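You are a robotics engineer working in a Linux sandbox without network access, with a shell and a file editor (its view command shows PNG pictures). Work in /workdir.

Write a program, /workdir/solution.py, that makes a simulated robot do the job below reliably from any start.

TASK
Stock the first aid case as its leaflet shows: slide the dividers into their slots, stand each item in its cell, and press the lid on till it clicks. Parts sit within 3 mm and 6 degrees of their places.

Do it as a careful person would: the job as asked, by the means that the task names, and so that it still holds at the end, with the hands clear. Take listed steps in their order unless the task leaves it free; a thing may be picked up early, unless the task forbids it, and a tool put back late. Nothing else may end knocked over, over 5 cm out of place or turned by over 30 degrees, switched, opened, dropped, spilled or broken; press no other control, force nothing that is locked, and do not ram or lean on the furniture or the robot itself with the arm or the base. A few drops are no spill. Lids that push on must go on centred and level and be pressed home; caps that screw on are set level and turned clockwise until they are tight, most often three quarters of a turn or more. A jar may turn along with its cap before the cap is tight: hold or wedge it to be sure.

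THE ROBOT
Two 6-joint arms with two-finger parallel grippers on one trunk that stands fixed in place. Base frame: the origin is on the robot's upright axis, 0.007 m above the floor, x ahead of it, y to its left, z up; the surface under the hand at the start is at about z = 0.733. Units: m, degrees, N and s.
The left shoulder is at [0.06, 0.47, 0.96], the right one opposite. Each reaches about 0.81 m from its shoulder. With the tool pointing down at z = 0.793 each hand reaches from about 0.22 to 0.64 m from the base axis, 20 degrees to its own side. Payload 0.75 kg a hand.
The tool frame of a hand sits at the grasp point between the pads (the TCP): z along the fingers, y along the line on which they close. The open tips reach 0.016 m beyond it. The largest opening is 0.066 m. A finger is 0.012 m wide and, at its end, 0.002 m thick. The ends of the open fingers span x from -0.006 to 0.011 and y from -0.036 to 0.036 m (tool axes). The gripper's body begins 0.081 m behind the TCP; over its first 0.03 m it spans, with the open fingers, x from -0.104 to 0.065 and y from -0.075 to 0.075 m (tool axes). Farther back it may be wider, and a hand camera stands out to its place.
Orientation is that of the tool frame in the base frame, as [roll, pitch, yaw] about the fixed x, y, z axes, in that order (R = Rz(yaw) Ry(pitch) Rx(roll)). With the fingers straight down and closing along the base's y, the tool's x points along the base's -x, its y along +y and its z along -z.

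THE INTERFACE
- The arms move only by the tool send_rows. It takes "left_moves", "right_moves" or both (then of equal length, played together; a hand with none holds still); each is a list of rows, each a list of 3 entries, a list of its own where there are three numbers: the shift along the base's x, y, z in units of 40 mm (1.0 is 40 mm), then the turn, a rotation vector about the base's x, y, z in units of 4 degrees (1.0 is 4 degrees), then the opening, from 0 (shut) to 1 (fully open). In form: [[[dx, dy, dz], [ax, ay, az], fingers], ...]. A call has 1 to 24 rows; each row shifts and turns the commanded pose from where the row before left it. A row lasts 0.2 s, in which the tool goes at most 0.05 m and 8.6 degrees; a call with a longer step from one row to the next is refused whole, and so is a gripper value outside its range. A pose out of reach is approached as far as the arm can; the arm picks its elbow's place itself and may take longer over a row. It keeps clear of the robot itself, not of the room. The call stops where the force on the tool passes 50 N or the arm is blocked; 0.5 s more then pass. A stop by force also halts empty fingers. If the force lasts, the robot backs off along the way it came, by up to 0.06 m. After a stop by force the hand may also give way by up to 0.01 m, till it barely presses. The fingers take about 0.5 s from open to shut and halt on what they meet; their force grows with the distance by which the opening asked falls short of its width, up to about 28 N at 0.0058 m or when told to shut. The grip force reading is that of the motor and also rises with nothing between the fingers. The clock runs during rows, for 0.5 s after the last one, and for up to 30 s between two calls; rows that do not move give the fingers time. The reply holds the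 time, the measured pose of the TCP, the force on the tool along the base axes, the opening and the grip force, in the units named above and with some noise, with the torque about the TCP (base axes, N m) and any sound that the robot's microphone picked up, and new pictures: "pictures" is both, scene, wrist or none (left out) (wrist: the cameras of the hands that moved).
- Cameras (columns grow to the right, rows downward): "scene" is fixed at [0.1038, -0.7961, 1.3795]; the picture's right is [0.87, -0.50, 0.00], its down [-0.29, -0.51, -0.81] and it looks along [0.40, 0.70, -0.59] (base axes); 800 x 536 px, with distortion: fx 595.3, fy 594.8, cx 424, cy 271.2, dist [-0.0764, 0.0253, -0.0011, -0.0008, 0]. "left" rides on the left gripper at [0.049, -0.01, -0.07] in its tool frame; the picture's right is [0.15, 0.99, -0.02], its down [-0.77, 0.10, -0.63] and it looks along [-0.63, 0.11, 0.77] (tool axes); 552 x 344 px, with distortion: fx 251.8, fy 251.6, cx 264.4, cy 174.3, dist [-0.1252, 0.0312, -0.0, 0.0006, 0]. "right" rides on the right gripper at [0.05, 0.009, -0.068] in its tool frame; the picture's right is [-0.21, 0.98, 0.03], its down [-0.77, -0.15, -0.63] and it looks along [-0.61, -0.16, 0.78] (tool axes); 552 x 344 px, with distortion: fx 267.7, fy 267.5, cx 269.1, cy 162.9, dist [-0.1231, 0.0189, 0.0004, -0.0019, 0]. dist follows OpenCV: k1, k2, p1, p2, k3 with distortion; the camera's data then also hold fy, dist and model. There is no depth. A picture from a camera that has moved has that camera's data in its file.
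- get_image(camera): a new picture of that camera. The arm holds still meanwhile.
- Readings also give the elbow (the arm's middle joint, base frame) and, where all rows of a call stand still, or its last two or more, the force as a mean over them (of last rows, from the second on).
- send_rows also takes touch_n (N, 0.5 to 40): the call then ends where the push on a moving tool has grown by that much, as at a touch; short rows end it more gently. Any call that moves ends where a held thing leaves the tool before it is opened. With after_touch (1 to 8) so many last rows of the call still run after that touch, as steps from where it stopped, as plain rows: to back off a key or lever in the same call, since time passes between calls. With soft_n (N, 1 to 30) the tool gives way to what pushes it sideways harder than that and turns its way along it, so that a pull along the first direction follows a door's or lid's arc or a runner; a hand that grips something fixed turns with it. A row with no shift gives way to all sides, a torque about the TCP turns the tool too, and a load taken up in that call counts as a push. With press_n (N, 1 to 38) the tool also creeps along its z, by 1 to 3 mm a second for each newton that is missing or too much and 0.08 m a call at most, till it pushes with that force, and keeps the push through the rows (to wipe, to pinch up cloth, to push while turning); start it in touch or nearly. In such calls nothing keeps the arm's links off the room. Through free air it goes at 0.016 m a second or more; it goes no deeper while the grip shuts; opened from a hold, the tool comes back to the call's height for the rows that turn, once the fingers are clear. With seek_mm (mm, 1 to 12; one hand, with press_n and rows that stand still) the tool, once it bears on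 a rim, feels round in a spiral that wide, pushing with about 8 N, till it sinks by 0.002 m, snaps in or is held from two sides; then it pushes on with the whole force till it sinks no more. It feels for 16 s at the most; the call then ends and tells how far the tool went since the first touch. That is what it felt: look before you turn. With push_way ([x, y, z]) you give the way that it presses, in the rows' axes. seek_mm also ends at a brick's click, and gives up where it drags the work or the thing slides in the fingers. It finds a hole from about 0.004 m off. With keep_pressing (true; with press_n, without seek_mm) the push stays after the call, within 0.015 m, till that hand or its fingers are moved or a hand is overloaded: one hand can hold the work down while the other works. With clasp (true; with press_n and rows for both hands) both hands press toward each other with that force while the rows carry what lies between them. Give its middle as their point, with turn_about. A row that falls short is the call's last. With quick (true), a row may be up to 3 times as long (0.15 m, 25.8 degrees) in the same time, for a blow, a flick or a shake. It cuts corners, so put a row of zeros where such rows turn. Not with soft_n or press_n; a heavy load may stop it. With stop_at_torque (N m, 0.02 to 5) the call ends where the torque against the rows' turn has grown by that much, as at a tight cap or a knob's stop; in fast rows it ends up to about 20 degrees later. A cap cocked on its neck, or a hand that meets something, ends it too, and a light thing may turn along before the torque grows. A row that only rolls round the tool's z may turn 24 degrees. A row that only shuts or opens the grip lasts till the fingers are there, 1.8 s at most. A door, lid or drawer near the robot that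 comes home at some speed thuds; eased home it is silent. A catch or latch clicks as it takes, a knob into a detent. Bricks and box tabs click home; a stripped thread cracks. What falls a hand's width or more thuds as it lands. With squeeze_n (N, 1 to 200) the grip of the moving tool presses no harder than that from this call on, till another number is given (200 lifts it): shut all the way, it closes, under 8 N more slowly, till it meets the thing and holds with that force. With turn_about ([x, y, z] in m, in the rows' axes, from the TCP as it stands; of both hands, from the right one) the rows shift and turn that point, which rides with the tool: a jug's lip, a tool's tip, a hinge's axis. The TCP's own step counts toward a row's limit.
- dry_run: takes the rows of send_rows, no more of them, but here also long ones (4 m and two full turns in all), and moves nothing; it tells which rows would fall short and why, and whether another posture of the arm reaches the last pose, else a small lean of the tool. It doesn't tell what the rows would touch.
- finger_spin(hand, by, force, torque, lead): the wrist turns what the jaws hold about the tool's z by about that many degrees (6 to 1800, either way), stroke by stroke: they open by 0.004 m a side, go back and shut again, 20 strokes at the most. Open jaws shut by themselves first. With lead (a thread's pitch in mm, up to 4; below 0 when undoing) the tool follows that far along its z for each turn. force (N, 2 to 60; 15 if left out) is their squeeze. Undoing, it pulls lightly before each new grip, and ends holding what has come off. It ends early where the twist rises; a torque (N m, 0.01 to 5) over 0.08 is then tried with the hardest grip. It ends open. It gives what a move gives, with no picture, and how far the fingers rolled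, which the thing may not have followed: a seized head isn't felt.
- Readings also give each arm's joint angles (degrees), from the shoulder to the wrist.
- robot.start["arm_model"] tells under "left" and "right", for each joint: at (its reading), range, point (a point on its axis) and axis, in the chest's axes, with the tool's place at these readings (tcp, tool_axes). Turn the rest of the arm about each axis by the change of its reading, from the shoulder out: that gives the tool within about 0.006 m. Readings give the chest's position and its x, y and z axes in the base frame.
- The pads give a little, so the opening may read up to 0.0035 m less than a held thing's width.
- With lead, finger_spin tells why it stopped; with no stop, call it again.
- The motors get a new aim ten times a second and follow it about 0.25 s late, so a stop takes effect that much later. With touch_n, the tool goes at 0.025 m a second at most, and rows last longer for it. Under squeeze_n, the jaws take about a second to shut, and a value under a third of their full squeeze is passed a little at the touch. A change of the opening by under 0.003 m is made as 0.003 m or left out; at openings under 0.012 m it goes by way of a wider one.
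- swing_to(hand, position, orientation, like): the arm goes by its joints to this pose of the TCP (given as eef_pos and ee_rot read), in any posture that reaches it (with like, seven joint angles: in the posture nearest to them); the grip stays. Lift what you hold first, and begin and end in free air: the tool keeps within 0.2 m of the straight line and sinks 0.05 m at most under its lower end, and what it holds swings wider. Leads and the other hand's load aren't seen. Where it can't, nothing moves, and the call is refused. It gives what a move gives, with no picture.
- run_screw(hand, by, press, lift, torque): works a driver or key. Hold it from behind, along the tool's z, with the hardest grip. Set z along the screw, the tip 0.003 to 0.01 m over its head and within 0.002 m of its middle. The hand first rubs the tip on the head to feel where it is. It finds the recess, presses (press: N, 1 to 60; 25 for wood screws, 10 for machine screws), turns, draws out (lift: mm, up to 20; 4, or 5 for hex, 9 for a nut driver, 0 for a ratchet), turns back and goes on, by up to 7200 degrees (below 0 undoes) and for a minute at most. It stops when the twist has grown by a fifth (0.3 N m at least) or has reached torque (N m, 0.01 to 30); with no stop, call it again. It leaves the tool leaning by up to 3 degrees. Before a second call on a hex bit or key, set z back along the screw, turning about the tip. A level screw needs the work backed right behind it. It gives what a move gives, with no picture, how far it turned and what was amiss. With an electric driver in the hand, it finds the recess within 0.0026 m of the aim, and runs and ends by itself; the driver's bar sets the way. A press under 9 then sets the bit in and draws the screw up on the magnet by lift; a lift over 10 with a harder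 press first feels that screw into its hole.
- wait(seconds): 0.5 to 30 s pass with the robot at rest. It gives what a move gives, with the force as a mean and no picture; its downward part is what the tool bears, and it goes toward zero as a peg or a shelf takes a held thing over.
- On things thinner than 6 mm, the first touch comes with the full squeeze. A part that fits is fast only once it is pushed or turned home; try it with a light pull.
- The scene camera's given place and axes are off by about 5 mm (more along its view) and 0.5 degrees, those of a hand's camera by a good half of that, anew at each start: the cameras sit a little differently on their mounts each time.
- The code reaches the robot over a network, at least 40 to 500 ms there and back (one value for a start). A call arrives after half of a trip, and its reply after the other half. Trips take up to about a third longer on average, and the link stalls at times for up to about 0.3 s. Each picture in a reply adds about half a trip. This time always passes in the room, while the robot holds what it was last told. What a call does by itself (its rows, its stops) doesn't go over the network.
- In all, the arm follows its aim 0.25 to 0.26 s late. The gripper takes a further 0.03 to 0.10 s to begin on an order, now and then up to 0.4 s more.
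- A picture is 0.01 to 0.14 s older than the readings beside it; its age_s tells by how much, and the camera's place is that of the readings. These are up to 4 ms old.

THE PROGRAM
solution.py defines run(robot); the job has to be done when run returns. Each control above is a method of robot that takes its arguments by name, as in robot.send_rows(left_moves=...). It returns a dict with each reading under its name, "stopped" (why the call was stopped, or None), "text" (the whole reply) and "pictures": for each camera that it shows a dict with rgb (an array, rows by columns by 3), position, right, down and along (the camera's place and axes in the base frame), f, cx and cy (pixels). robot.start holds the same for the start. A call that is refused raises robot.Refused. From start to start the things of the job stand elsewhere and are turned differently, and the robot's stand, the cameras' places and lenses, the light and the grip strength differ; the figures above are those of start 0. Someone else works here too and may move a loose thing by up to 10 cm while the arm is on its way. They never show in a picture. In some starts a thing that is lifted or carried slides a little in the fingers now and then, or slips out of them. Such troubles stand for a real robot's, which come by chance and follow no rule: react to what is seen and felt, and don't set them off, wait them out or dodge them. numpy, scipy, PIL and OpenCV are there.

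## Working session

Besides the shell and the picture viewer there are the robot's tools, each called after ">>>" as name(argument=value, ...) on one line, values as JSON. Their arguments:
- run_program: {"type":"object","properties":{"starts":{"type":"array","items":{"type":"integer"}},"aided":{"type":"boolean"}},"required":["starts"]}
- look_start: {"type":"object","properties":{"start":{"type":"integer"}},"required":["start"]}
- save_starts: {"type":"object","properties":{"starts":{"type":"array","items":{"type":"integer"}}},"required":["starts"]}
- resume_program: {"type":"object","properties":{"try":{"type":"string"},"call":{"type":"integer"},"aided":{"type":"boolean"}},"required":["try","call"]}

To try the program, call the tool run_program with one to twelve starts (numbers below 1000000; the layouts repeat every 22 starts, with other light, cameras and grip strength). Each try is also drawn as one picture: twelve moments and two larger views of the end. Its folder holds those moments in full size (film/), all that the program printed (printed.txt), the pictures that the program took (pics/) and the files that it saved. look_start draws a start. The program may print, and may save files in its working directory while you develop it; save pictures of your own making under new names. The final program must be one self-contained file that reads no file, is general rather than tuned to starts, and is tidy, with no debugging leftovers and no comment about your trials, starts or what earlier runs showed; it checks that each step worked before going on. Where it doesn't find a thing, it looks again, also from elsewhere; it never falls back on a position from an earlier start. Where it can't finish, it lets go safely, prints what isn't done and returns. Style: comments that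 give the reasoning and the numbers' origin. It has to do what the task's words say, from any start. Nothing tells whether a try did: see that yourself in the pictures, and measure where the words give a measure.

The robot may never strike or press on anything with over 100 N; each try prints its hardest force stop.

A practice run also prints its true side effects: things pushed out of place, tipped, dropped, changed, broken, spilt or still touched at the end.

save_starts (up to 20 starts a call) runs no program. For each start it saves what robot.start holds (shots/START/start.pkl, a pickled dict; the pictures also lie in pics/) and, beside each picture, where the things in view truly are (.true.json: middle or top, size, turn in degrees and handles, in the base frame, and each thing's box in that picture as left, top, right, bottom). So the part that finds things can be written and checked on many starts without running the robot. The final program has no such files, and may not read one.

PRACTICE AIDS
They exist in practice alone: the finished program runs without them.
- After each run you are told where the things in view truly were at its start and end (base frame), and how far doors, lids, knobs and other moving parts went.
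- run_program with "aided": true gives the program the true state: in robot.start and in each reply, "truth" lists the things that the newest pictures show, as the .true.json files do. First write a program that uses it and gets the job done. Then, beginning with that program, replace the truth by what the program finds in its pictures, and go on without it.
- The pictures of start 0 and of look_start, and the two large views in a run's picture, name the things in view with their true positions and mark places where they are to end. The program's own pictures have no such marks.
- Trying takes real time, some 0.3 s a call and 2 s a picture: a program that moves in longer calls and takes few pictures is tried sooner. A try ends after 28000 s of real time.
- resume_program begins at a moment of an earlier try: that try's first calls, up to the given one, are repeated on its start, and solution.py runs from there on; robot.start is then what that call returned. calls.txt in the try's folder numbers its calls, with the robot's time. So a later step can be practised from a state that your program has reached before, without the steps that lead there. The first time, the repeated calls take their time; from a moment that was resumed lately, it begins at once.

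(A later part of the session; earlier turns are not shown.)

```bash
cd /workdir && wc -l src/*.py && cat src/30_arm.py
```

```text
   225 src/10_geom.py
   167 src/15_models.py
   314 src/20_vision.py
   282 src/30_arm.py
    84 src/40_case.py
    42 src/42_leaflet.py
   163 src/45_plan.py
   242 src/50_bench.py
   394 src/60_job.py
  1913 total


# ----------------------------------------------------------------------------
# The arms
# ----------------------------------------------------------------------------

# The ranges in the robot's arm model, a little less for the lead against friction; neither the elbow
# nor the wrist gets straight. Plans keep a reserve for corrections; the elbow's is 15 mm of reach.
JOINT_LIMITS = np.array([[-122, 122], [-60, 80.5], [10, 165], [-154, 154], [7, 123], [-169, 169]]) * DEG
RESERVE = np.array([2, 2.5, 17, 4, 4, 5]) * DEG
SOFTNESS = np.array([0.15, 0.2, 0.17, 0.3, 0.3, 0]) * DEG     # by how much a joint gives for each N m


class Chain:
    """An arm's six joints, with all angles zero when it points straight up."""

    def __init__(self, start, side):
        model = start['arm_model'][side]
        shoulder, elbow, wrist = np.array(model['point'])[[1, 3, 5]]
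        self.lengths = np.linalg.norm(np.diff([shoulder, elbow, wrist, model['tcp']], axis=0), axis=1)
        self.shoulder = shoulder + start['chest position']

    def forward(self, angles):
        """The tool's pose at these joint angles, and its Jacobian."""
        upper, fore, hand = self.lengths
        tool, points, axes = pose(self.shoulder), [], []
        for angle, axis, length in zip(angles, (2, 1, 1, 2, 1, 2), (0, upper, fore, 0, hand, 0)):
            points.append(tool[:3, 3])
            axes.append(tool[:3, axis])
            tool = tool @ pose(turn=np.eye(3)[axis] * angle) @ pose((0, 0, length))
        return tool, np.c_[np.cross(axes, tool[:3, 3] - points), axes].T

    def wrist(self, tools):
        """The wrist's centre, from the shoulder."""
        return tools[..., :3, 3] - self.lengths[2] * tools[..., :3, 2] - self.shoulder

    def angles(self, tools):
        """The joint angles, elbow up, for one pose of the tool or many."""
        upper, fore, _ = self.lengths
        x, y, z = np.moveaxis(self.wrist(tools), -1, 0)
        bend = np.arccos(np.clip((x * x + y * y + z * z - upper ** 2 - fore ** 2) / (2 * upper * fore), -1, 1))
        swing = np.arctan2(y, x)
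        lift = np.arctan2(np.hypot(x, y), z) - np.arctan2(fore * np.sin(bend), upper + fore * np.cos(bend))
        forearm = Rotation.from_euler('ZY', np.stack([swing, lift + bend], -1).reshape(-1, 2))
        rest = forearm.inv().as_matrix().reshape(tools[..., :3, :3].shape) @ tools[..., :3, :3]
        return np.stack([swing, lift, bend, np.arctan2(rest[..., 1, 2], rest[..., 0, 2]),
                         np.arccos(np.clip(rest[..., 2, 2], -1, 1)),
                         np.arctan2(rest[..., 2, 1], -rest[..., 2, 0])], -1)

    def slack(self, tools):
        """The angle that the most strained joint has to spare beyond its reserve."""
        angles = self.angles(tools)
        return (np.minimum(angles - JOINT_LIMITS[:, 0], JOINT_LIMITS[:, 1] - angles) - RESERVE).min(-1)

    def reaches(self, tool):
        angles = self.angles(tool)
        return np.all(angles == np.clip(angles, *JOINT_LIMITS.T))

    def within_reach(self, tool):
        """The pose drawn level toward the shoulder as far as the arm's length asks."""
        wrist = self.wrist(tool)
        reach = np.sqrt((self.lengths[:2].sum() * np.cos(JOINT_LIMITS[2, 0] / 2)) ** 2 - wrist[2] ** 2)
        return pose(wrist * [1, 1, 0] * min(0, reach / np.hypot(*wrist[:2]) - 1)) @ tool

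    def line(self, origin, goal, pace):
        """Poses that take the tool along a straight line, eased at both ends.

        It turns as the joints would take it, so that none of them runs into its stop.
        """
        first, last = self.angles(origin), self.angles(goal)
        way = goal[:3, 3] - origin[:3, 3]
        steps = int(np.ceil(max(1, np.linalg.norm(way) / pace, np.abs(last - first).max() / (8 * DEG),
                                np.linalg.norm(step_to(origin, goal)[3:]) / (200 * DEG * pace))))
        return [self.within_reach(pose(origin[:3, 3] + share * way,
                                       self.forward(first + share * (last - first))[0][:3, :3]))
                for share in np.cumsum([0.5] + [1] * (steps - 1) + [0.5]) / steps]


class Drive:
    """Sends an arm along poses, leading each joint by what friction and weight hold it back.

    That lag is learned from every free move, as the sum of: the offset between the robot's
    commanded pose and the one kept here (6), a dead band in each joint (6), a dead band that
    grows with the joint's load (6), and a sag that does so (6).
    """

    def __init__(self, robot, side):
        self.robot, self.side, self.chain = robot, side, Chain(robot.start, side)
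        self.heard = ''
        self.read(robot.start)
        self.command, self.opening, self.way = self.reading, OPEN, np.zeros(6)
        self.lag = Estimate(
            np.r_[0, 0, -4 * MM, DEG * np.array([0, .7, 0, .12, .35, .22, .12, .1, .15,
                                                 0, .6, .4, 0, 0, 0, 0, 1.8, 1.6, 0, 0, 0])],
            np.r_[[3 * MM] * 3, DEG * np.repeat([.5, .08, .3, .4], [3, 6, 6, 6])])

    def read(self, reply):
        turn = Rotation.from_euler('xyz', reply[f'{self.side}_ee_rot'], degrees=True)
        self.reply, self.gap = reply, reply[f'{self.side}_finger_gap']
        self.reading = pose(reply[f'{self.side}_eef_pos'], turn.as_matrix())
        self.angles = self.chain.angles(self.reading)
        self.force = np.array(reply[f'{self.side}_force'])
        self.heard += str(reply.get('heard') or '')

    def lead(self, angles):
        """The command that brings the arm to these angles, and how it changes with the lag's numbers."""
        tool, jacobian = self.chain.forward(angles)
        lever = jacobian.T @ np.r_[UP, np.cross(-0.15 * tool[:3, 2], UP)]    # of the hand's weight
        joints = np.c_[np.diag(self.way), np.diag(self.way * np.abs(lever)), np.diag(lever)]
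        shift, turn, lags = np.split(self.lag.mean, [3, 6])
        return (pose(shift) @ self.chain.forward(angles + joints @ lags)[0] @ pose(turn=turn),
                np.c_[linalg.block_diag(np.eye(3), tool[:3, :3]), jacobian @ joints])

    def play(self, path, free=True, stride=0.048, **options):
        """Runs through these joint angles, by `stride` a row at most. False if it doesn't get through.

        A move that isn't `free` may meet something, so nothing is learned from it.
        """
        before = angles = self.angles
        steps = []
        for wanted in np.clip(np.reshape(path, (-1, 6)), *JOINT_LIMITS.T):
            self.way = np.clip(self.way + (wanted - angles) / (0.03 * DEG), -1, 1)
            angles = wanted
            command = self.lead(wanted)[0]
            step, self.command = step_to(self.command, command), command
            parts = 1 + int(max(np.linalg.norm(step[:3]) / stride, np.linalg.norm(step[3:]) / (8.3 * DEG)))
            steps += [step / parts] * parts
        # A last row at rest lets the arm arrive before the picture is taken.
        rows = [[(step[:3] / 0.04).tolist(), (step[3:] / (4 * DEG)).tolist(), self.opening / OPEN]
                for step in steps + [np.zeros(6)]]
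        pictures = options.pop('pictures', 'none')
        while rows:
            batch, rows, began = rows[:24], rows[24:], self.reply['t']
            self.read(self.robot.send_rows(**{f'{self.side}_moves': batch}, **options,
                                           pictures='none' if rows else pictures))
            # A row that is out of reach ends the call without a word.
            left = self.command[:3, 3] - 0.04 * np.sum([row[0] for row in rows], 0) - self.reading[:3, 3]
            short = self.reply['t'] - began < 0.2 * len(batch) or free and np.linalg.norm(left - self.lag.mean[:3]) > 0.05
            if self.reply['stopped'] or short:
                note('SHORT', left / MM, self.angles / DEG)  #DEV
                self.rebase()
                return False
        if free:
            self.learn(moved=((self.angles - before) * self.way > 0.06 * DEG)
                       | (np.abs(self.angles - before) > 3 * DEG))
        return True

    def learn(self, moved):
        """Each call ends some 0.6 mm and 0.2 degrees off; a joint that stuck tells little."""
        command, terms = self.lead(self.angles)
        sticking = self.chain.forward(self.angles)[1] * np.where(moved, 0.1, [.15, .8, .4, .2, .2, .2]) * DEG
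        noise = np.diag(spread(0.6 * MM, 0.2 * DEG) ** 2) + sticking @ sticking.T
        miss = step_to(command, self.command)
        self.lag.loosen(slice(0, 6), spread(0.1 * MM, 0.02 * DEG))
        if self.lag.surprise(terms, miss, noise) > 9: note('LAG %.0f' % self.lag.surprise(terms, miss, noise), mmdeg(miss), self.angles / DEG)  #DEV
        if self.lag.surprise(terms, miss, noise) > 12:      # not friction: the commanded pose has jumped
            self.lag.loosen(slice(0, 6), spread(3 * MM, 0.7 * DEG))
        else:
            self.lag.update(terms, miss, noise)

    def rebase(self):
        """After a stop the robot's commanded pose is the measured one."""
        self.command = self.reading
        self.lag.loosen(slice(0, 6), spread(5 * MM, 1 * DEG))


class Arm(Drive):
    """An arm in true poses: its joints' zeros and its camera's mount are found from the pictures."""

    def __init__(self, robot, side):
        super().__init__(robot, side)
        self.sign = 1 if side == 'left' else -1
        self.zeros, self.white, self.mount = np.zeros(6), np.ones(3), None
        self.held = None                        # the part in the fingers, in the tool's frame
        self.ajar, self.clamp = OPEN, 0.0       # the fingers' gap before the last grip, and after it
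        if robot.start['t'] > .5: return  #DEV
        self.view()

    def true_pose(self, angles):
        return self.chain.forward(angles + self.zeros)[0]

    @property
    def tool(self):
        return self.true_pose(self.angles)

    @property
    def home(self):
        """High and aside; what the hand holds stays upright."""
        return hand_pose((0.30, self.sign * 0.48, 1.05), 0, lean_of(self.tool) if self.held else -22 * DEG)

    def move(self, *goals, pace=0.035, **options):
        """Goes through the poses in straight lines, by `pace` a row. False if the robot stopped it."""
        legs = [self.chain.line(*ends, pace) for ends in zip((self.tool, *goals), goals)]
        moved = self.play(self.chain.angles(np.concatenate(legs)) - self.zeros, **options)
        if self.held and not moved:
            self.grip(self.held.squeeze)
        if self.held and self.gap < 0.5 * self.clamp:
            name, self.held = self.held.name, None
            raise Mishap(f'the {name} has slipped from the fingers')
        return moved

    def miss(self, goal):
        """How far the fingers' ends are from where the pose has them: across, and upward."""
        x, y, z = carry(self.tool, TIP) - carry(goal, TIP)
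        return np.array([np.hypot(x, y), z])

    def feel(self, goal, pace=0.008, **options):
        """A move that may meet something; the soft arm then stays behind, and the answer is False."""
        moved = self.move(goal, pace=pace, free=False, **options)
        note('      feel', mmdeg(step_to(goal, self.tool)))  #DEV
        return moved and np.all(self.miss(goal) < 6 * MM)

    def settle(self, goal, across, upward=3 * MM, free=True):
        """Where the arm has stopped too far off it takes new run-ups, since friction holds the joints."""
        for _ in range(4):
            if np.all(np.abs(self.miss(goal)) < (across, upward)) or not self.chain.reaches(goal):
                break
            self.move(raised(goal, 8 * MM), goal, pace=0.008, free=free)
            note('      settle', mmdeg(step_to(goal, self.tool)))  #DEV

    def press(self, forces, until):
        """Pushes straight down with each of these forces in turn, till the condition holds."""
        angles = self.angles.copy()
        for force in forces:
            angles += SOFTNESS * (self.chain.forward(self.angles)[1][:3].T @ (self.force - force * UP))
            if until() or not self.play(angles, free=False, stride=4 * MM):
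                break
            note('   press', force, self.force, self.tool[:3, 3] / MM)  #DEV
        self.relax()

    def relax(self):
        """Takes off the push, so that the arm doesn't spring on when it lets go."""
        self.way = np.zeros(6)
        self.play(self.angles, free=False, stride=0.01)

    def grip(self, squeeze):
        """Under a light squeeze the fingers creep, so this waits till they stand."""
        self.ajar, self.opening, before = self.opening or self.ajar, 0.0, np.inf
        while before - self.gap > 1.5 * MM:
            before = self.gap
            self.play([], free=False, squeeze_n=squeeze)

    def release(self):
        """Opens as far as before the grip."""
        self.held, self.opening = None, self.opening or self.ajar
        self.play([], free=False)

    @property
    def clicked(self):
        return 'snap' in self.heard or 'click' in self.heard

    def skin(self, gap, load=True):
        """Points on the hand with its fingers so far apart, and on its load."""
        wedge, root = make_fingers(0).solids[2:]
        finger = np.r_[skin_of((wedge,), 3 * MM), skin_of((root,), 7 * MM)] + [0, gap / 2, 0]
        points = [finger, finger * [1, -1, 1], skin_of(HAND, 12 * MM), carry(self.mount, skin_of(CAMERA, 6 * MM))]
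        if self.held and load:
            points.append(carry(self.held.frame, skin_of(self.held.solids, 10 * MM)))
        return np.concatenate(points)

    def view(self):
        """The picture that came with the last reply."""
        picture = self.reply['pictures'][self.side]
        if self.mount is None:
            axes = Rotation.from_matrix(np.transpose([picture[axis] for axis in ('right', 'down', 'along')]))
            self.mount = inverse(self.reading) @ pose(picture['position'], axes.as_matrix())
        self.last_view = View(self, picture)
        return self.last_view

    def find_mount(self, views):
        """Corrects the camera's given place, some mm off, by where it sees the open fingers."""
        for view in views:
            view.refresh(tool=np.eye(4))
        guesses = [views[0].fingers.at(pose((x * MM, 0, z * MM))) for x in (-2, 2) for z in (-3, 3)]
        freedom = np.diag(spread(5 * MM, 0.2 * DEG))
        fit = max((Fit(guess, views, (), freedom, (24, 24, 12, 6, 3, 2)) for guess in guesses),
                  key=lambda fit: fit.support)
        if fit.support > 0.7:
            self.mount = inverse(fit.thing.frame) @ self.mount
        for view in views:
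            view.refresh()
        return fit.support > 0.7
```

```bash
cd /workdir && cat src/45_plan.py
```

```text
# ----------------------------------------------------------------------------
# Planning: what the hand would touch, how to hold a part, and where to put the case
# ----------------------------------------------------------------------------

class Terrain:
    """The heights of all that stands on the table. The hand comes from above, so that is enough."""

    CORNER, CELLS = np.array([0.0, -0.85]), (640, 1130)
    MARGINS = GRID * np.array([1, 2, 4, 8, 16])

    def __init__(self, ground, things):
        heights = np.full(self.CELLS, ground, np.float32)
        for window, tops in map(self.patch, things):
            heights[window] = np.maximum(heights[window], tops)
        self.bare, self.levels = heights <= np.float32(ground), []
        for growth in np.diff(self.MARGINS, prepend=0):
            disc = cv2.getStructuringElement(cv2.MORPH_ELLIPSE, (2 * round(growth / GRID) + 1,) * 2)
            heights = cv2.dilate(heights, disc) + np.float32(growth)
            self.levels.append(heights.ravel())

    @classmethod
    def cells(cls, points):
        return np.clip(((points[..., :2] - cls.CORNER) / GRID + 0.5).astype(int), 0, np.subtract(cls.CELLS, 1))

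    @classmethod
    @functools.lru_cache(maxsize=64)
    def patch(cls, thing):
        cells = cls.cells(carry(thing.frame, thing.corners))
        window = tuple(map(slice, cells.min(0), cells.max(0) + 1))
        places = np.moveaxis(np.mgrid[window], 0, -1) * GRID + cls.CORNER - thing.place[:2]
        rays = unit(np.dstack([places, np.full(places.shape[:2], -1000)]).reshape(-1, 3))
        eye = thing.place + 1000 * UP
        return window, (eye[2] - cast([thing], eye, rays)[0]).reshape(places.shape[:2])

    def distances(self):
        return (ndimage.distance_transform_edt(self.bare) - ndimage.distance_transform_edt(~self.bare)) * GRID

    def room(self, frames, points):
        """For each frame, how far these points of it are from all things, as seen from above."""
        cells = self.cells(points @ frames[:, :2, :3].swapaxes(1, 2) + frames[:, None, :2, 3])
        return self.distances[cells[..., 0], cells[..., 1]].min(1)

    def clearance(self, frames, points):
        """For each frame, the widest of the margins by which all these points of it stay clear."""
        frames = np.reshape(frames, (-1, 4, 4)).astype(np.float32)
        moved = (points.astype(np.float32) @ frames[:, :3, :3].swapaxes(1, 2) + frames[:, None, :3, 3]).reshape(-1, 3)
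        cells, near = self.cells(moved) @ [self.CELLS[1], 1], np.arange(len(moved))
        out = np.full(len(frames), self.MARGINS[-1])
        for heights, less in zip(self.levels[::-1], [*self.MARGINS[-2::-1], 0]):
            near = near[moved[near, 2] < heights[cells[near]]]
            out[near // len(points)] = less
        return out


def effort(arm, tools):
    """How awkward each pose of the tool is; infinite out of reach. Upright holds are the surest."""
    lean, sideways = lean_of(tools), np.arcsin(np.clip(tools[..., 2, 1], -1, 1))
    out = np.full(lean.shape, np.inf)
    fair = (np.abs(lean) < 53 * DEG) & (np.abs(sideways) < 35 * DEG)
    if fair.any():
        slack, roll = arm.chain.slack(tools[fair]), arm.chain.angles(tools[fair])[:, 5]
        out[fair] = np.where(slack > 0, np.exp(-np.abs(slack) / (6 * DEG)) + 0.3 * (roll / np.pi) ** 2, np.inf)
    return out + (lean / (40 * DEG)) ** 2 + (sideways / (20 * DEG)) ** 2


def grip_costs(arm, part, frame, terrain):
    """For each turn of the part at this pose and each grip, how awkward or cramped that is for the hand."""
    flat = np.ptp(carry(frame, part.corners)[:, 2]) < 10 * MM       # the fingers may then touch the ground
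    tools = (raised(frame, 10 * MM * flat) @ part.turns)[:, None] @ part.grips
    costs = effort(arm, tools) + part.drawbacks / 2
    for width in np.unique(part.widths):
        chosen = np.isfinite(costs) & (part.widths == width)
        with np.errstate(divide='ignore'):
            costs[chosen] += 2 * MM / terrain.clearance(tools[chosen], arm.skin(min(width + PLAY, OPEN)))
    return costs


Move = collections.namedtuple('Move', 'cost arm thing origin grip width goal last')


def plan_move(arms, thing, goal, terrain, stops=()):
    """The first move on the thing's easiest way to the goal. It may be set down at stops to change the grip."""
    frames = [thing.frame, goal, *stops]
    costs = np.array([[grip_costs(arm, thing, frame, terrain) for arm in arms] for frame in frames])
    least = costs.min(2)
    totals, nexts = csgraph.dijkstra(np.array([(row + least).min((1, 2)) for row in least]) + 3,
                                     indices=1, return_predecessors=True)
    after = max(nexts[0], 1)
    arm, grip = np.unravel_index((least[0] + least[after]).argmin(), least.shape[1:])
    origin, goal = (frames[end] @ thing.turns[costs[end, arm, :, grip].argmin()] for end in (0, after))
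    return Move(totals[0], arms[arm], thing, origin, thing.grips[grip], thing.widths[grip], goal, after == 1)


def free_places(table, trays, things, borders):
    """The roomiest level places, on the trays or between them."""
    rims, room = (Terrain(0, group).distances for group in (trays, things))
    places = np.moveaxis(np.indices(Terrain.CELLS), 0, -1) * GRID + Terrain.CORNER
    room = np.min([room, 1.5 * np.abs(rims), -1.5 * (places @ borders[:, :2].T + borders[:, 2]).max(2)], 0)
    room = np.minimum(room, 0.09) - 0.02 * places[..., 0]       # of equal ones, the nearest
    while room.max() > 0.04:
        cell = np.unravel_index(room.argmax(), room.shape)
        yield np.r_[places[cell], table + TRAY_FLOOR * (rims[cell] < 0)]
        room[np.linalg.norm(places - places[cell], axis=2) < 0.12] = 0


def part_way(origin, goals, share):
    """Upright poses that lie by this share on the way from the origin to each goal."""
    yaws = yaw_of(origin) + share * wrap(np.arctan2(goals[..., 1, 0], goals[..., 0, 0]) - yaw_of(origin))
    out = origin + share * (goals - origin)
    out[..., :3, :3] = Rotation.from_rotvec(yaws[..., None] * UP).as_matrix()
    return out


FOOT = np.array([(x, y, 0) for x in np.linspace(-0.128, 0.128, 21) for y in np.linspace(-0.067, 0.067, 11)
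                 if abs(x) > 0.127 or abs(y) > 0.066])      # points round the case's foot


def plan_station(case, tasks, terrain, borders):
    """Where to slide the case so that the tasks (arm, seated part) are easiest; None if it may stay.

    The shoulders are so far apart that the far slots are mostly out of the right arm's reach.
    """
    steps = np.arange(-0.24, 0.25, 0.012)
    frames = np.array([upright(*case.place, yaw_of(case.frame) + turn) for turn in np.arange(-30, 91, 6) * DEG])
    frames = frames[:, None].repeat(len(steps) ** 2, 1)
    frames[..., :2, 3] += list(itertools.product(steps, steps))
    frames = frames.reshape(-1, 4, 4)

    def overhang(points):
        moved = points @ frames[:, :2, :3].swapaxes(1, 2) + frames[:, None, :2, 3]
        return (moved @ borders[:, :2].T + borders[:, 2]).max((1, 2))

    frames = frames[overhang(np.zeros((1, 3))) < -0.035]       # its weight stays well over the table
    frames = frames[terrain.room(frames, FOOT) > 8 * MM]
    for share in np.arange(0.2, 1, 0.2):                        # a slide can bend so far round a corner
        frames = frames[terrain.room(part_way(case.frame, frames, share), FOOT) > -25 * MM]
    costs = (12 * MM / terrain.room(frames, FOOT)) ** 2 + (np.maximum(overhang(FOOT), 0) / 0.05) ** 2
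    costs += 2 * np.linalg.norm(frames[:, :3, 3] - case.place, axis=1)
    frames, costs = np.r_[[case.frame], frames], np.r_[-0.6, costs]     # a small gain isn't worth a move
    efforts = np.minimum([least_effort(frames, *task) for task in tasks], 20)
    costs += np.mean(efforts, 0) + np.max(efforts, 0)
    return frames[costs.argmin()] if costs.argmin() else None


def plan_slide(origin, goal, terrain):
    """Poses of the case, some 20 mm or 8 degrees apart, that lead to the goal along the middle of gaps."""
    count = np.ceil(max(np.linalg.norm(step_to(origin, goal).reshape(2, 3), axis=1) / (0.02, 8 * DEG)))
    shifts = np.array([pose((x * MM, y * MM, 0)) for x in range(-14, 15, 2) for y in range(-14, 15, 2)])
    way = [origin]
    for left in np.arange(count, 1, -1):
        frames = shifts @ part_way(way[-1], goal, 1 / left)
        costs = np.exp(-terrain.room(frames, FOOT) / (6 * MM)) + np.sum((shifts[:, :3, 3] / 0.02) ** 2, 1)
        way.append(frames[costs.argmin()])
    return way[1:] + [goal]


def least_effort(frames, arm, part):
    """For each of these poses of the case, the effort of the easiest grip on the seated part."""
    tools = (part.frame @ part.turns[::len(part.turns) // 2, None] @ part.grips[part.plain]).reshape(-1, 4, 4)
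    return effort(arm, frames[:, None] @ tools).min(1)
```

```bash
cd /workdir && cat src/60_job.py
```

```text
# ----------------------------------------------------------------------------
# The job
# ----------------------------------------------------------------------------

IN_HAND = np.array([3 * MM, 0.4 * MM, 3 * MM, 2 * DEG, 4 * DEG, 1.5 * DEG])     # about the fingers' ends
IN_SEAT = np.diag([3 * MM, 3 * MM, 0.7 * MM, 1 * DEG, 1 * DEG, 3 * DEG])


class Job(Bench):
    def __init__(self, robot):
        super().__init__(robot)
        self.tries = collections.Counter()      # for each seat
        self.stations = {}                      # where the case was left for each arm's stage of the work
        self.origin = None                      # of the part that was taken last

    def bring_case(self):
        """Slides the case to where the next stage is easy: the dividers, or the items and the lid."""
        seats = [seat for seat in self.empty_seats if seat.kind is DIVIDER] or self.empty_seats
        tasks = [(self.left if seat.kind in ITEMS else self.right, seat) for seat in seats]
        last = self.stations.get(seats[0].kind is DIVIDER)
        if last is not None and np.abs(carry(last, FOOT) - carry(self.case.frame, FOOT)).max() < 0.02:
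            return
        # A touch on their tray topples the dividers, so it is given a wider berth.
        berth = self.trays[0].at(pose((0, 7 * MM * (seats[0].kind is DIVIDER), 0)) @ self.trays[0].frame)
        outside = [thing for thing in self.loose if self.case.distance([thing.place])[0] > 0.01]
        obstacles = Terrain(0, [*self.trays, berth, *self.leaflet, *outside])
        for _ in range(5):
            station = plan_station(self.case, tasks, obstacles, self.borders)
            way = [] if station is None else plan_slide(self.case.frame, station, obstacles)
            if way: note('station', brief(station), 'room', obstacles.room(np.array([self.case.frame, *way]), FOOT) / MM)  #DEV
            terrain = self.terrain(without=self.case)
            while way and np.isinf((move := plan_move(self.free_arms, self.case, way[-1], terrain)).cost):
                del way[-2:]
            if not way:
                break
            self.slide_case(move, way)
            self.find_case()
            note('   now', brief(self.case.frame))  #DEV
        self.stations[seats[0].kind is DIVIDER] = self.case.frame

    def slide_case(self, move, way):
        """The case twists in the fingers and the arm trails, so each leg starts from a new sighting."""
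        arm, grip = move.arm, inverse(self.case.frame) @ move.origin @ move.grip
        note('slide', arm.side, brief(self.case.frame), brief(way[-1]), 'grip', grip[:3, 3] / MM, 'cost %.1f' % move.cost)  #DEV
        arm.opening = move.width + PLAY
        self.travel(arm, raised(self.case.frame @ grip, 0.05), pictures='wrist', squeeze_n=CASE.squeeze)
        seen = self.sight_case(arm.view())
        if seen is None:
            return
        tool = seen @ grip
        arm.move(raised(tool, 0.025), pace=0.012)
        if arm.feel(tool):
            arm.grip(CASE.squeeze)
            note('   gap', arm.gap)  #DEV
            for goal in way + way[-1:]:
                tool = goal @ inverse(raised(self.case.frame, goal[2, 3] - self.tracker.table)) @ tool
                if arm.gap < 2 * MM or not arm.chain.reaches(tool):
                    break
                moved = arm.move(tool, pace=0.008, free=False, stride=5 * MM, pictures='wrist')
                self.tracker.doubt(4 * MM, 3 * DEG, arm.tool @ inverse(grip))
                if self.sight_case(arm.view()) is None or not moved or arm.miss(tool).max() > 0.015:
                    break
                grip = inverse(self.case.frame) @ arm.tool
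                note('   leg', mmdeg(step_to(goal, self.case.frame))[[0, 1, 5]], mmdeg(step_to(tool, arm.tool)))  #DEV
            arm.relax()
            arm.release()
        self.tracker.doubt(0.01, 5 * DEG)
        arm.move(raised(arm.tool, 0.045), pace=0.015)

    def choose(self, seat):
        """The next move that brings the handiest part of its kind toward the seat."""
        goal = self.case.frame @ seat.frame
        moves = [plan_move(self.arms, thing, goal, self.terrain(thing))
                 for thing in self.loose if thing.kind is seat.kind]
        if not moves:
            raise Stuck(f'the {seat.name} is not to be found')
        move = min(moves, key=lambda move: move.cost)
        if move.cost > 13:      # more than two easy moves would cost
            others = [*self.hiders(move.thing), *self.leaflet]
            places = itertools.islice(free_places(self.tracker.table, self.trays, others, self.borders), 8)
            stops = [upright(*place, yaw * DEG) @ rest
                     for place in places for yaw in range(0, 360, 45) for rest in move.thing.rests]
            room = Terrain(0, others).room(np.reshape(stops, (-1, 4, 4)), skin_of(move.thing.solids, 10 * MM))
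            move = plan_move(self.arms, move.thing, goal, self.terrain(move.thing), np.array(stops)[room > 8 * MM])
        if np.isinf(move.cost):
            self.loose.remove(move.thing)
            raise Mishap(f'no grip takes the {seat.name} to its place')
        return move

    def sight_loose(self, thing, view):
        fit = best_fit(thing, [view], self.hiders(), NUDGED)
        show('before', fit)  #DEV
        note('   shift', mmdeg(step_to(thing.frame, fit.thing.frame)))  #DEV
        if not fit.confirmed:
            raise Mishap(f'the {thing.name} is not where it was')
        return fit.thing

    def take(self, move):
        """Picks the part up, after a look at it past the fingers and another from just above it."""
        arm, thing = move.arm, move.thing
        grip, tool = inverse(thing.frame) @ move.origin @ move.grip, move.origin @ move.grip
        note('take', thing.name, arm.side, brief(move.origin), 'cost %.1f' % (move.cost - 3), 'tip', carry(move.grip, TIP) / MM, 'axis', move.grip[:3, 2] * 100)  #DEV
        rise = carry(thing.frame, thing.corners)[:, 2].max() - carry(tool, TIP)[2] + 8 * MM
        arm.opening, opening = OPEN, min(move.width + PLAY, OPEN)
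        aside = np.sign(arm.mount[1, 3]) * (OPEN - opening) / 2
        terrain, skin = self.terrain(), arm.skin(OPEN)
        peeks = [raised(tool @ pose((30 * MM, aside, -back * MM)), up * MM)
                 for up in range(0, 100, 10) for back in (60, 90)]
        peek = next((peek for peek in peeks if terrain.clearance(peek, skin)[0] > 0.01), peeks[-1])
        self.travel(arm, peek, pictures='wrist', squeeze_n=CASE.squeeze)
        self.loose.remove(thing)
        thing = self.sight_loose(thing, arm.view())
        tool, arm.opening = thing.frame @ grip, opening
        arm.move(raised(tool, max(rise + 16 * MM, arm.tool[2, 3] - tool[2, 3])), pace=0.02)
        arm.move(raised(tool, rise), pace=0.012, pictures='wrist')
        tool = self.sight_loose(thing, arm.view()).frame @ grip
        arm.settle(raised(tool, rise), 2 * MM, 4 * MM)
        if not arm.feel(tool):
            raise Mishap(f'the fingers met something at the {thing.name}')
        arm.settle(tool, 2 * MM)
        # A divider that is snatched or lifted briskly jolts its tray, and the others fall.
        delicate = thing.kind is DIVIDER
        for squeeze in [5] * delicate + [thing.squeeze]:
            arm.grip(squeeze)
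        note('   gap %.1f' % (arm.gap / MM), arm.reply[arm.side + '_gripper_force'])  #DEV
        if not 0.4 * move.width < arm.gap < move.width + 6 * MM:
            raise Mishap(f'the fingers missed the {thing.name}')
        self.origin, arm.clamp = tool @ inverse(move.grip), arm.gap
        arm.held = thing.kind.squeezed.at(pose((inverse(arm.tool) @ tool)[:3, 3] * [1, 0, 1]) @ inverse(move.grip))
        if delicate:
            arm.move(raised(arm.tool, 0.014), pace=0.004, stride=2 * MM)
        arm.move(raised(tool, 0.04), pace=0.012)

    def sight_held(self, view):
        """Measures how the part sits in the fingers, where it may have slid or swung."""
        arm, axes = view.arm, view.tool[:3, :3]
        guess = arm.held.at(view.tool @ arm.held.frame)
        freedom = linalg.block_diag(axes, axes)
        freedom[:3, 3:] = np.cross(axes.T, guess.place - carry(view.tool, TIP)).T
        freedom *= IN_HAND * (0.15 if guess.soft else 1)       # a dent varies more than the grip does
        fit = best_fit(guess, [view], self.hiders(), freedom)
        if fit.support < 0.6 and not guess.soft:
            swings = [view.tool @ pose(TIP + (0, 0, z * MM), (0, turn * DEG, 0)) @ pose(-TIP) @ arm.held.frame
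                      for turn in range(-30, 31, 10) for z in (0, 8)]
            wide = max((best_fit(guess.at(swing), [view], self.hiders(), 1.5 * freedom) for swing in swings),
                       key=lambda fit: fit.merit)
            fit = wide if wide.merit > fit.merit + 0.1 else fit
        show('held', fit)  #DEV
        note('   in hand', mmdeg(step_to(np.eye(4), inverse(guess.frame) @ fit.thing.frame)))  #DEV
        if fit.confirmed:
            arm.held = arm.held.at(inverse(view.tool) @ fit.thing.frame)

    def vantage(self, arm, tool):
        """A pose near this one, turned alike, from which much of the case shows past the hand and its load."""
        steps = np.linspace(-1, 1, 7) * (0.09 + arm.held.size[1] * 0.6)
        shifts = np.array(list(itertools.product(steps, steps, (0.012, 0.05))))
        tools = np.array([pose(shift) @ tool for shift in shifts])
        usable = (arm.chain.slack(tools) > 0) & (self.terrain().clearance(tools, arm.skin(arm.gap)) > 0.01)
        view, best = copy.copy(arm.last_view), (np.inf, raised(tool, 0.012))
        view.gap = arm.gap
        for cost, tool in sorted(zip(np.sum((shifts[usable] / 0.15) ** 2, 1), tools[usable]), key=lambda entry: entry[0]):
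            if cost + 0.2 < best[0]:
                view.refresh(tool)
                outline = Outline(view, self.case, [*self.hiders(self.case), arm.held.sign.at(tool @ arm.held.frame)])
                best = min(best, (cost + 150 / (outline.count + 1), tool), key=lambda entry: entry[0])
        return best[1]

    def hover(self, arm, seat, target):
        """Brings the held part to the target over its seat, and returns the case's pose as seen from there."""
        for attempt in range(4):
            self.travel(arm, self.vantage(arm, self.case.frame @ target @ inverse(arm.held.frame)), pictures='wrist')
            self.sight_held(arm.view())
            case = self.sight_case(arm.last_view)
            if case is None and attempt % 2 == 0:       # the other hand has a free view
                self.find_case()
                self.bring_case()
                continue
            case = self.case.frame if case is None else case
            tool = raised(case @ seat @ inverse(arm.held.frame), 8 * MM)
            if not (arm.chain.reaches(tool) and self.terrain().clearance(tool, arm.skin(arm.gap, load=False))):
                break
            self.travel(arm, case @ target @ inverse(arm.held.frame), pace=0.02, pictures='wrist')
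            if (case := self.sight_both(arm.view(), case)) is not None:
                return case
        raise Mishap(f'the {arm.held.name} cannot be put in as it is held')

    def sight_both(self, view, case):
        """Refines the case's pose by what little shows of it; None if it or the held part has shifted."""
        arm, before = view.arm, view.arm.held
        self.sight_held(view)
        part = arm.held.sign.at(view.tool @ arm.held.frame)
        fit = best_fit(CASE.at(case), [view], [*self.tracker.contents(case), part], 0.3 * JOLTED)
        show('near', fit)  #DEV
        compare(part, fit.thing.frame)  #DEV
        if np.linalg.norm(arm.held.middle - before.middle) > 4 * MM or fit.support < 0.35 and fit.count > 60:
            note('SHIFTED')  #DEV
            arm.held = before
            return None
        return fit.thing.frame if fit.support > 0.5 and fit.count > 40 else case

    def slide_in(self, arm, seat):
        """A divider has 0.6 mm of play lengthwise and no lead-in, which is less than the arm errs.

        So it goes in by one corner, is drawn against that end of the slot, and is then set level.
        """
        toward = 1 if arm.held.frame[0, 1] < 0 else -1      # the way that the hand leans

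        def tilted(angle, inward, upward):
            corner = np.array([0, -toward * DIVIDER.size[1] / 2, 0])
            shift = np.array([0, toward * (inward - 0.65), RIM - FLOOR + upward]) * MM
            return seat @ pose(corner + shift, (toward * angle * DEG, 0, 0)) @ pose(-corner)

        def sunk():
            return RIM * MM - carry(inverse(case) @ arm.tool @ arm.held.frame, DIVIDER.corners)[:, 2].min()

        for inward in (2.7, 4, 1.5, 2.7, 5):
            case = self.hover(arm, seat, tilted(8, inward, 9))
            tools = [case @ tilted(*step) @ inverse(arm.held.frame) for step in (
                (8, inward, 4), (8, inward, -9), (7, inward - 4, -12), (0, inward - 4.5, -16), (0, 0, -31))]
            arm.move(tools[0], pace=0.01)
            arm.settle(tools[0], 1.5 * MM, 4 * MM)
            arm.move(tools[1], pace=0.006, free=False)
            note('   corner %.1f' % (sunk() / MM), mmdeg(step_to(tools[1], arm.tool)))  #DEV
            if sunk() > 3 * MM:
                arm.move(*tools[2:4], pace=0.004, free=False)
                note('   half %.1f' % (sunk() / MM), mmdeg(step_to(tools[3], arm.tool)))  #DEV
                if sunk() > 9 * MM:
                    arm.move(tools[4], pace=0.008, free=False)
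                    note('   down %.1f' % (sunk() / MM), mmdeg(step_to(tools[4], arm.tool)))  #DEV
                    return
            arm.move(raised(arm.tool, sunk() + 15 * MM), pace=0.008, free=False)
        raise Mishap('the divider does not go into its slot')

    def stand_in(self, arm, seat):
        """Lowers the item in stages from above its neighbours, with a last look when it is in its cell.

        It is taken right to the floor, as a bottle that falls by only 2 mm rocks out of place.
        """
        for _ in range(3):
            case = self.hover(arm, seat, raised(seat, 80 * MM))
            tool = case @ seat @ inverse(arm.held.frame)
            arm.move(raised(tool, 76 * MM), pace=0.012)
            stages = (54, 'none'), (35, 'none'), (15, 'wrist')
            if all(arm.feel(raised(tool, height * MM), pictures=pictures) for height, pictures in stages):
                if (case := self.sight_both(arm.view(), case)) is not None:
                    down = raised(case @ seat @ inverse(arm.held.frame), -2 * MM)
                    arm.feel(down, pace=0.006)
                    arm.settle(down, 1.1 * MM, 3 * MM, free=False)
                    if arm.miss(down)[1] < 9 * MM:
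                        return
            arm.move(raised(tool, 90 * MM), pace=0.012, free=False)
        raise Mishap(f'the {arm.held.name} does not go into its cell')

    def put_on(self, arm, seat):
        """The lid fits as closely, so it is hooked over one corner, drawn against it and set level.

        That corner goes down by half of the 9 mm from the rim to the flange, lest it catch outside the flange.
        """
        def tilted(share, outward, upward):
            corner, shift = np.array([0.128, 0.067, 0]), np.array([outward, outward, upward]) * MM
            return seat @ pose(corner + shift, share * DEG * np.array([-3, 1.6, 0])) @ pose(-corner)

        arm.heard = ''
        for outward, height in ((2.2, 4), (3.5, 4), (1.2, 2), (2.2, 5.5)):
            case = self.hover(arm, seat, raised(seat, 62 * MM))
            high, round_items, over, hooked, *rest = (case @ tilted(*step) @ inverse(arm.held.frame) for step in (
                (0, 0, 57), (0, 0, 34), (1, outward, 14), (1, outward, height),
                (1, -2, height - 1), (0, -1.5, -1), (0, 0, -4)))
            arm.move(high, pace=0.012)
            if arm.feel(round_items) and arm.feel(over):
                arm.settle(over, 1.5 * MM, 2 * MM)
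                arm.feel(hooked, pace=0.005)
                arm.settle(hooked, 1.5 * MM, 2.5 * MM, free=False)
                for tool in rest:
                    note('   lid', mmdeg(step_to(np.eye(4), inverse(case @ seat) @ arm.tool @ arm.held.frame)), arm.force)  #DEV
                    arm.feel(tool, pace=0.005)
                note('   lid', mmdeg(step_to(np.eye(4), inverse(case @ seat) @ arm.tool @ arm.held.frame)), arm.force)  #DEV
                if np.all(arm.miss(rest[-1]) < (6 * MM, 11 * MM)):      # its edge is past the rim
                    arm.press((12, 22, 29, 34, 38, 41, 44), until=lambda: arm.clicked)
            if arm.clicked:
                return
            note('LID FAILED')  #DEV
            arm.move(high, pace=0.008, free=False)
        raise Mishap('the lid does not click home')

    def set_down(self, arm, frame):
        """Puts the held part down at this pose on the table."""
        note('SET DOWN', brief(frame))  #DEV
        self.travel(arm, raised(frame, 0.04) @ inverse(arm.held.frame), pictures='wrist')
        self.sight_held(arm.view())
        for height in (0.015, -0.001):
            arm.feel(raised(frame, height) @ inverse(arm.held.frame), pace=0.006)
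        self.loose.append(self.let_go(arm).at(frame))

    @staticmethod
    def let_go(arm):
        part = arm.held
        arm.release()
        arm.move(raised(arm.tool, 0.04), pace=0.01)
        return part

    def inspect(self, arm, seats, distance):
        """Checks that the parts sit well, by more views where in doubt. Those that don't are loose again."""
        views, fits = [], {}
        place = carry(self.case.frame, np.mean([seat.middle for seat in seats], 0))
        for view in self.looks(arm, place, distance, ((25, 30, -30), (15, -45, 15), (35, 0, 30))):
            if (case := self.sight_case(view)) is None:
                self.find_case()
                continue
            view.refresh(inverse(case) @ view.tool)
            views.append(view)
            for seat in seats:
                others = [CASE.at(np.eye(4)), *(part for other, part in self.seated.items() if other is not seat)]
                fits[seat] = best_fit(self.seated[seat], views, others, IN_SEAT)
                show('after', fits[seat])  #DEV
                note('   SEAT', seat.name, mmdeg(np.r_[fits[seat].thing.middle - seat.middle, step_to(self.seated[seat].frame, fits[seat].thing.frame)[3:]]), 's%.2f c%.2f' % (fits[seat].support, fits[seat].colouring))  #DEV
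                compare(fits[seat].thing.at(case @ fits[seat].thing.frame), case)  #DEV
            seats = [seat for seat in seats if not (fits[seat].confirmed and self.sits_well(fits[seat].thing, seat))]
            if not seats:
                return
        for seat in filter(fits.get, seats):
            if fits[seat].confirmed or fits[seat].quality < 0.2:
                note('UNSEATED', seat.name)  #DEV
                del self.seated[seat]
            if fits[seat].confirmed:
                self.loose.append(fits[seat].thing.at(self.case.frame @ fits[seat].thing.frame))

    def sits_well(self, part, seat):
        """The task allows 3 mm and 6 degrees; the cameras err by 0.5 mm, and by 2 mm on a dented roll."""
        allowed = min(2.1 + 0.2 * self.tries[seat], 3) + 1.5 * part.soft
        turn = wrap(yaw_of(part.frame), np.pi) if len(part.turns) == 2 else 0
        return np.linalg.norm(part.middle - seat.middle) < allowed * MM and np.hypot(tilt_of(part.frame), turn) < 5 * DEG

    def stock(self, seat):
        """Moves one part to the seat or toward it."""
        self.search(self.at_work[0].tool[:3, 3])
        self.unseen = []
        self.bring_case()
        if seat.kind is LID:
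            self.inspect(self.left, [other for other in self.seated if other.kind in ITEMS], 0.28)
            if self.empty_seats != [seat]:
                return
        move = self.choose(seat)
        target = inverse(self.case.frame) @ move.goal
        self.take(move)
        if move.last:
            {DIVIDER: self.slide_in, LID: self.put_on}.get(seat.kind, self.stand_in)(move.arm, target)
            self.seated[seat] = self.let_go(move.arm).at(target)
            if seat.kind is not LID:
                self.inspect(move.arm, [seat], 0.2)
        else:
            self.set_down(move.arm, move.goal)

    def free_hands(self):
        """Puts back what a hand holds, and lifts the fingers clear."""
        for arm in self.arms:
            if arm.held:
                self.set_down(arm, self.origin)
            elif arm.tool[2, 3] < self.tracker.table + 0.11:
                self.let_go(arm)

    def work(self):
        if self.seats: self.survey = bool  #DEV
        self.survey()
        while self.empty_seats:
            checkpoint(self)  #DEV
            seat = self.empty_seats[0]
            self.tries[seat] += 1
            if self.tries[seat] > 10:
                raise Stuck(f'the {seat.name} would not go into its place')
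            try:
                self.stock(seat)
            except Mishap as mishap:
                note('MISHAP', mishap)  #DEV
                print(f'Trying again, as {mishap}.')
                with contextlib.suppress(Mishap):
                    self.free_hands()


def run(robot):
    job = Job(robot)
    job = restore(job, robot)  #DEV
    try:
        job.work()
        print('The case is stocked and its lid has clicked home.')
    except Stuck as trouble:
        left = ', '.join(seat.name for seat in job.empty_seats) or 'everything'
        print(f'Not done, as {trouble}. Still to be put in place: {left}.')
        with contextlib.suppress(Stuck):
            job.free_hands()
    for arm in list(job.at_work):
        job.park(arm)
```

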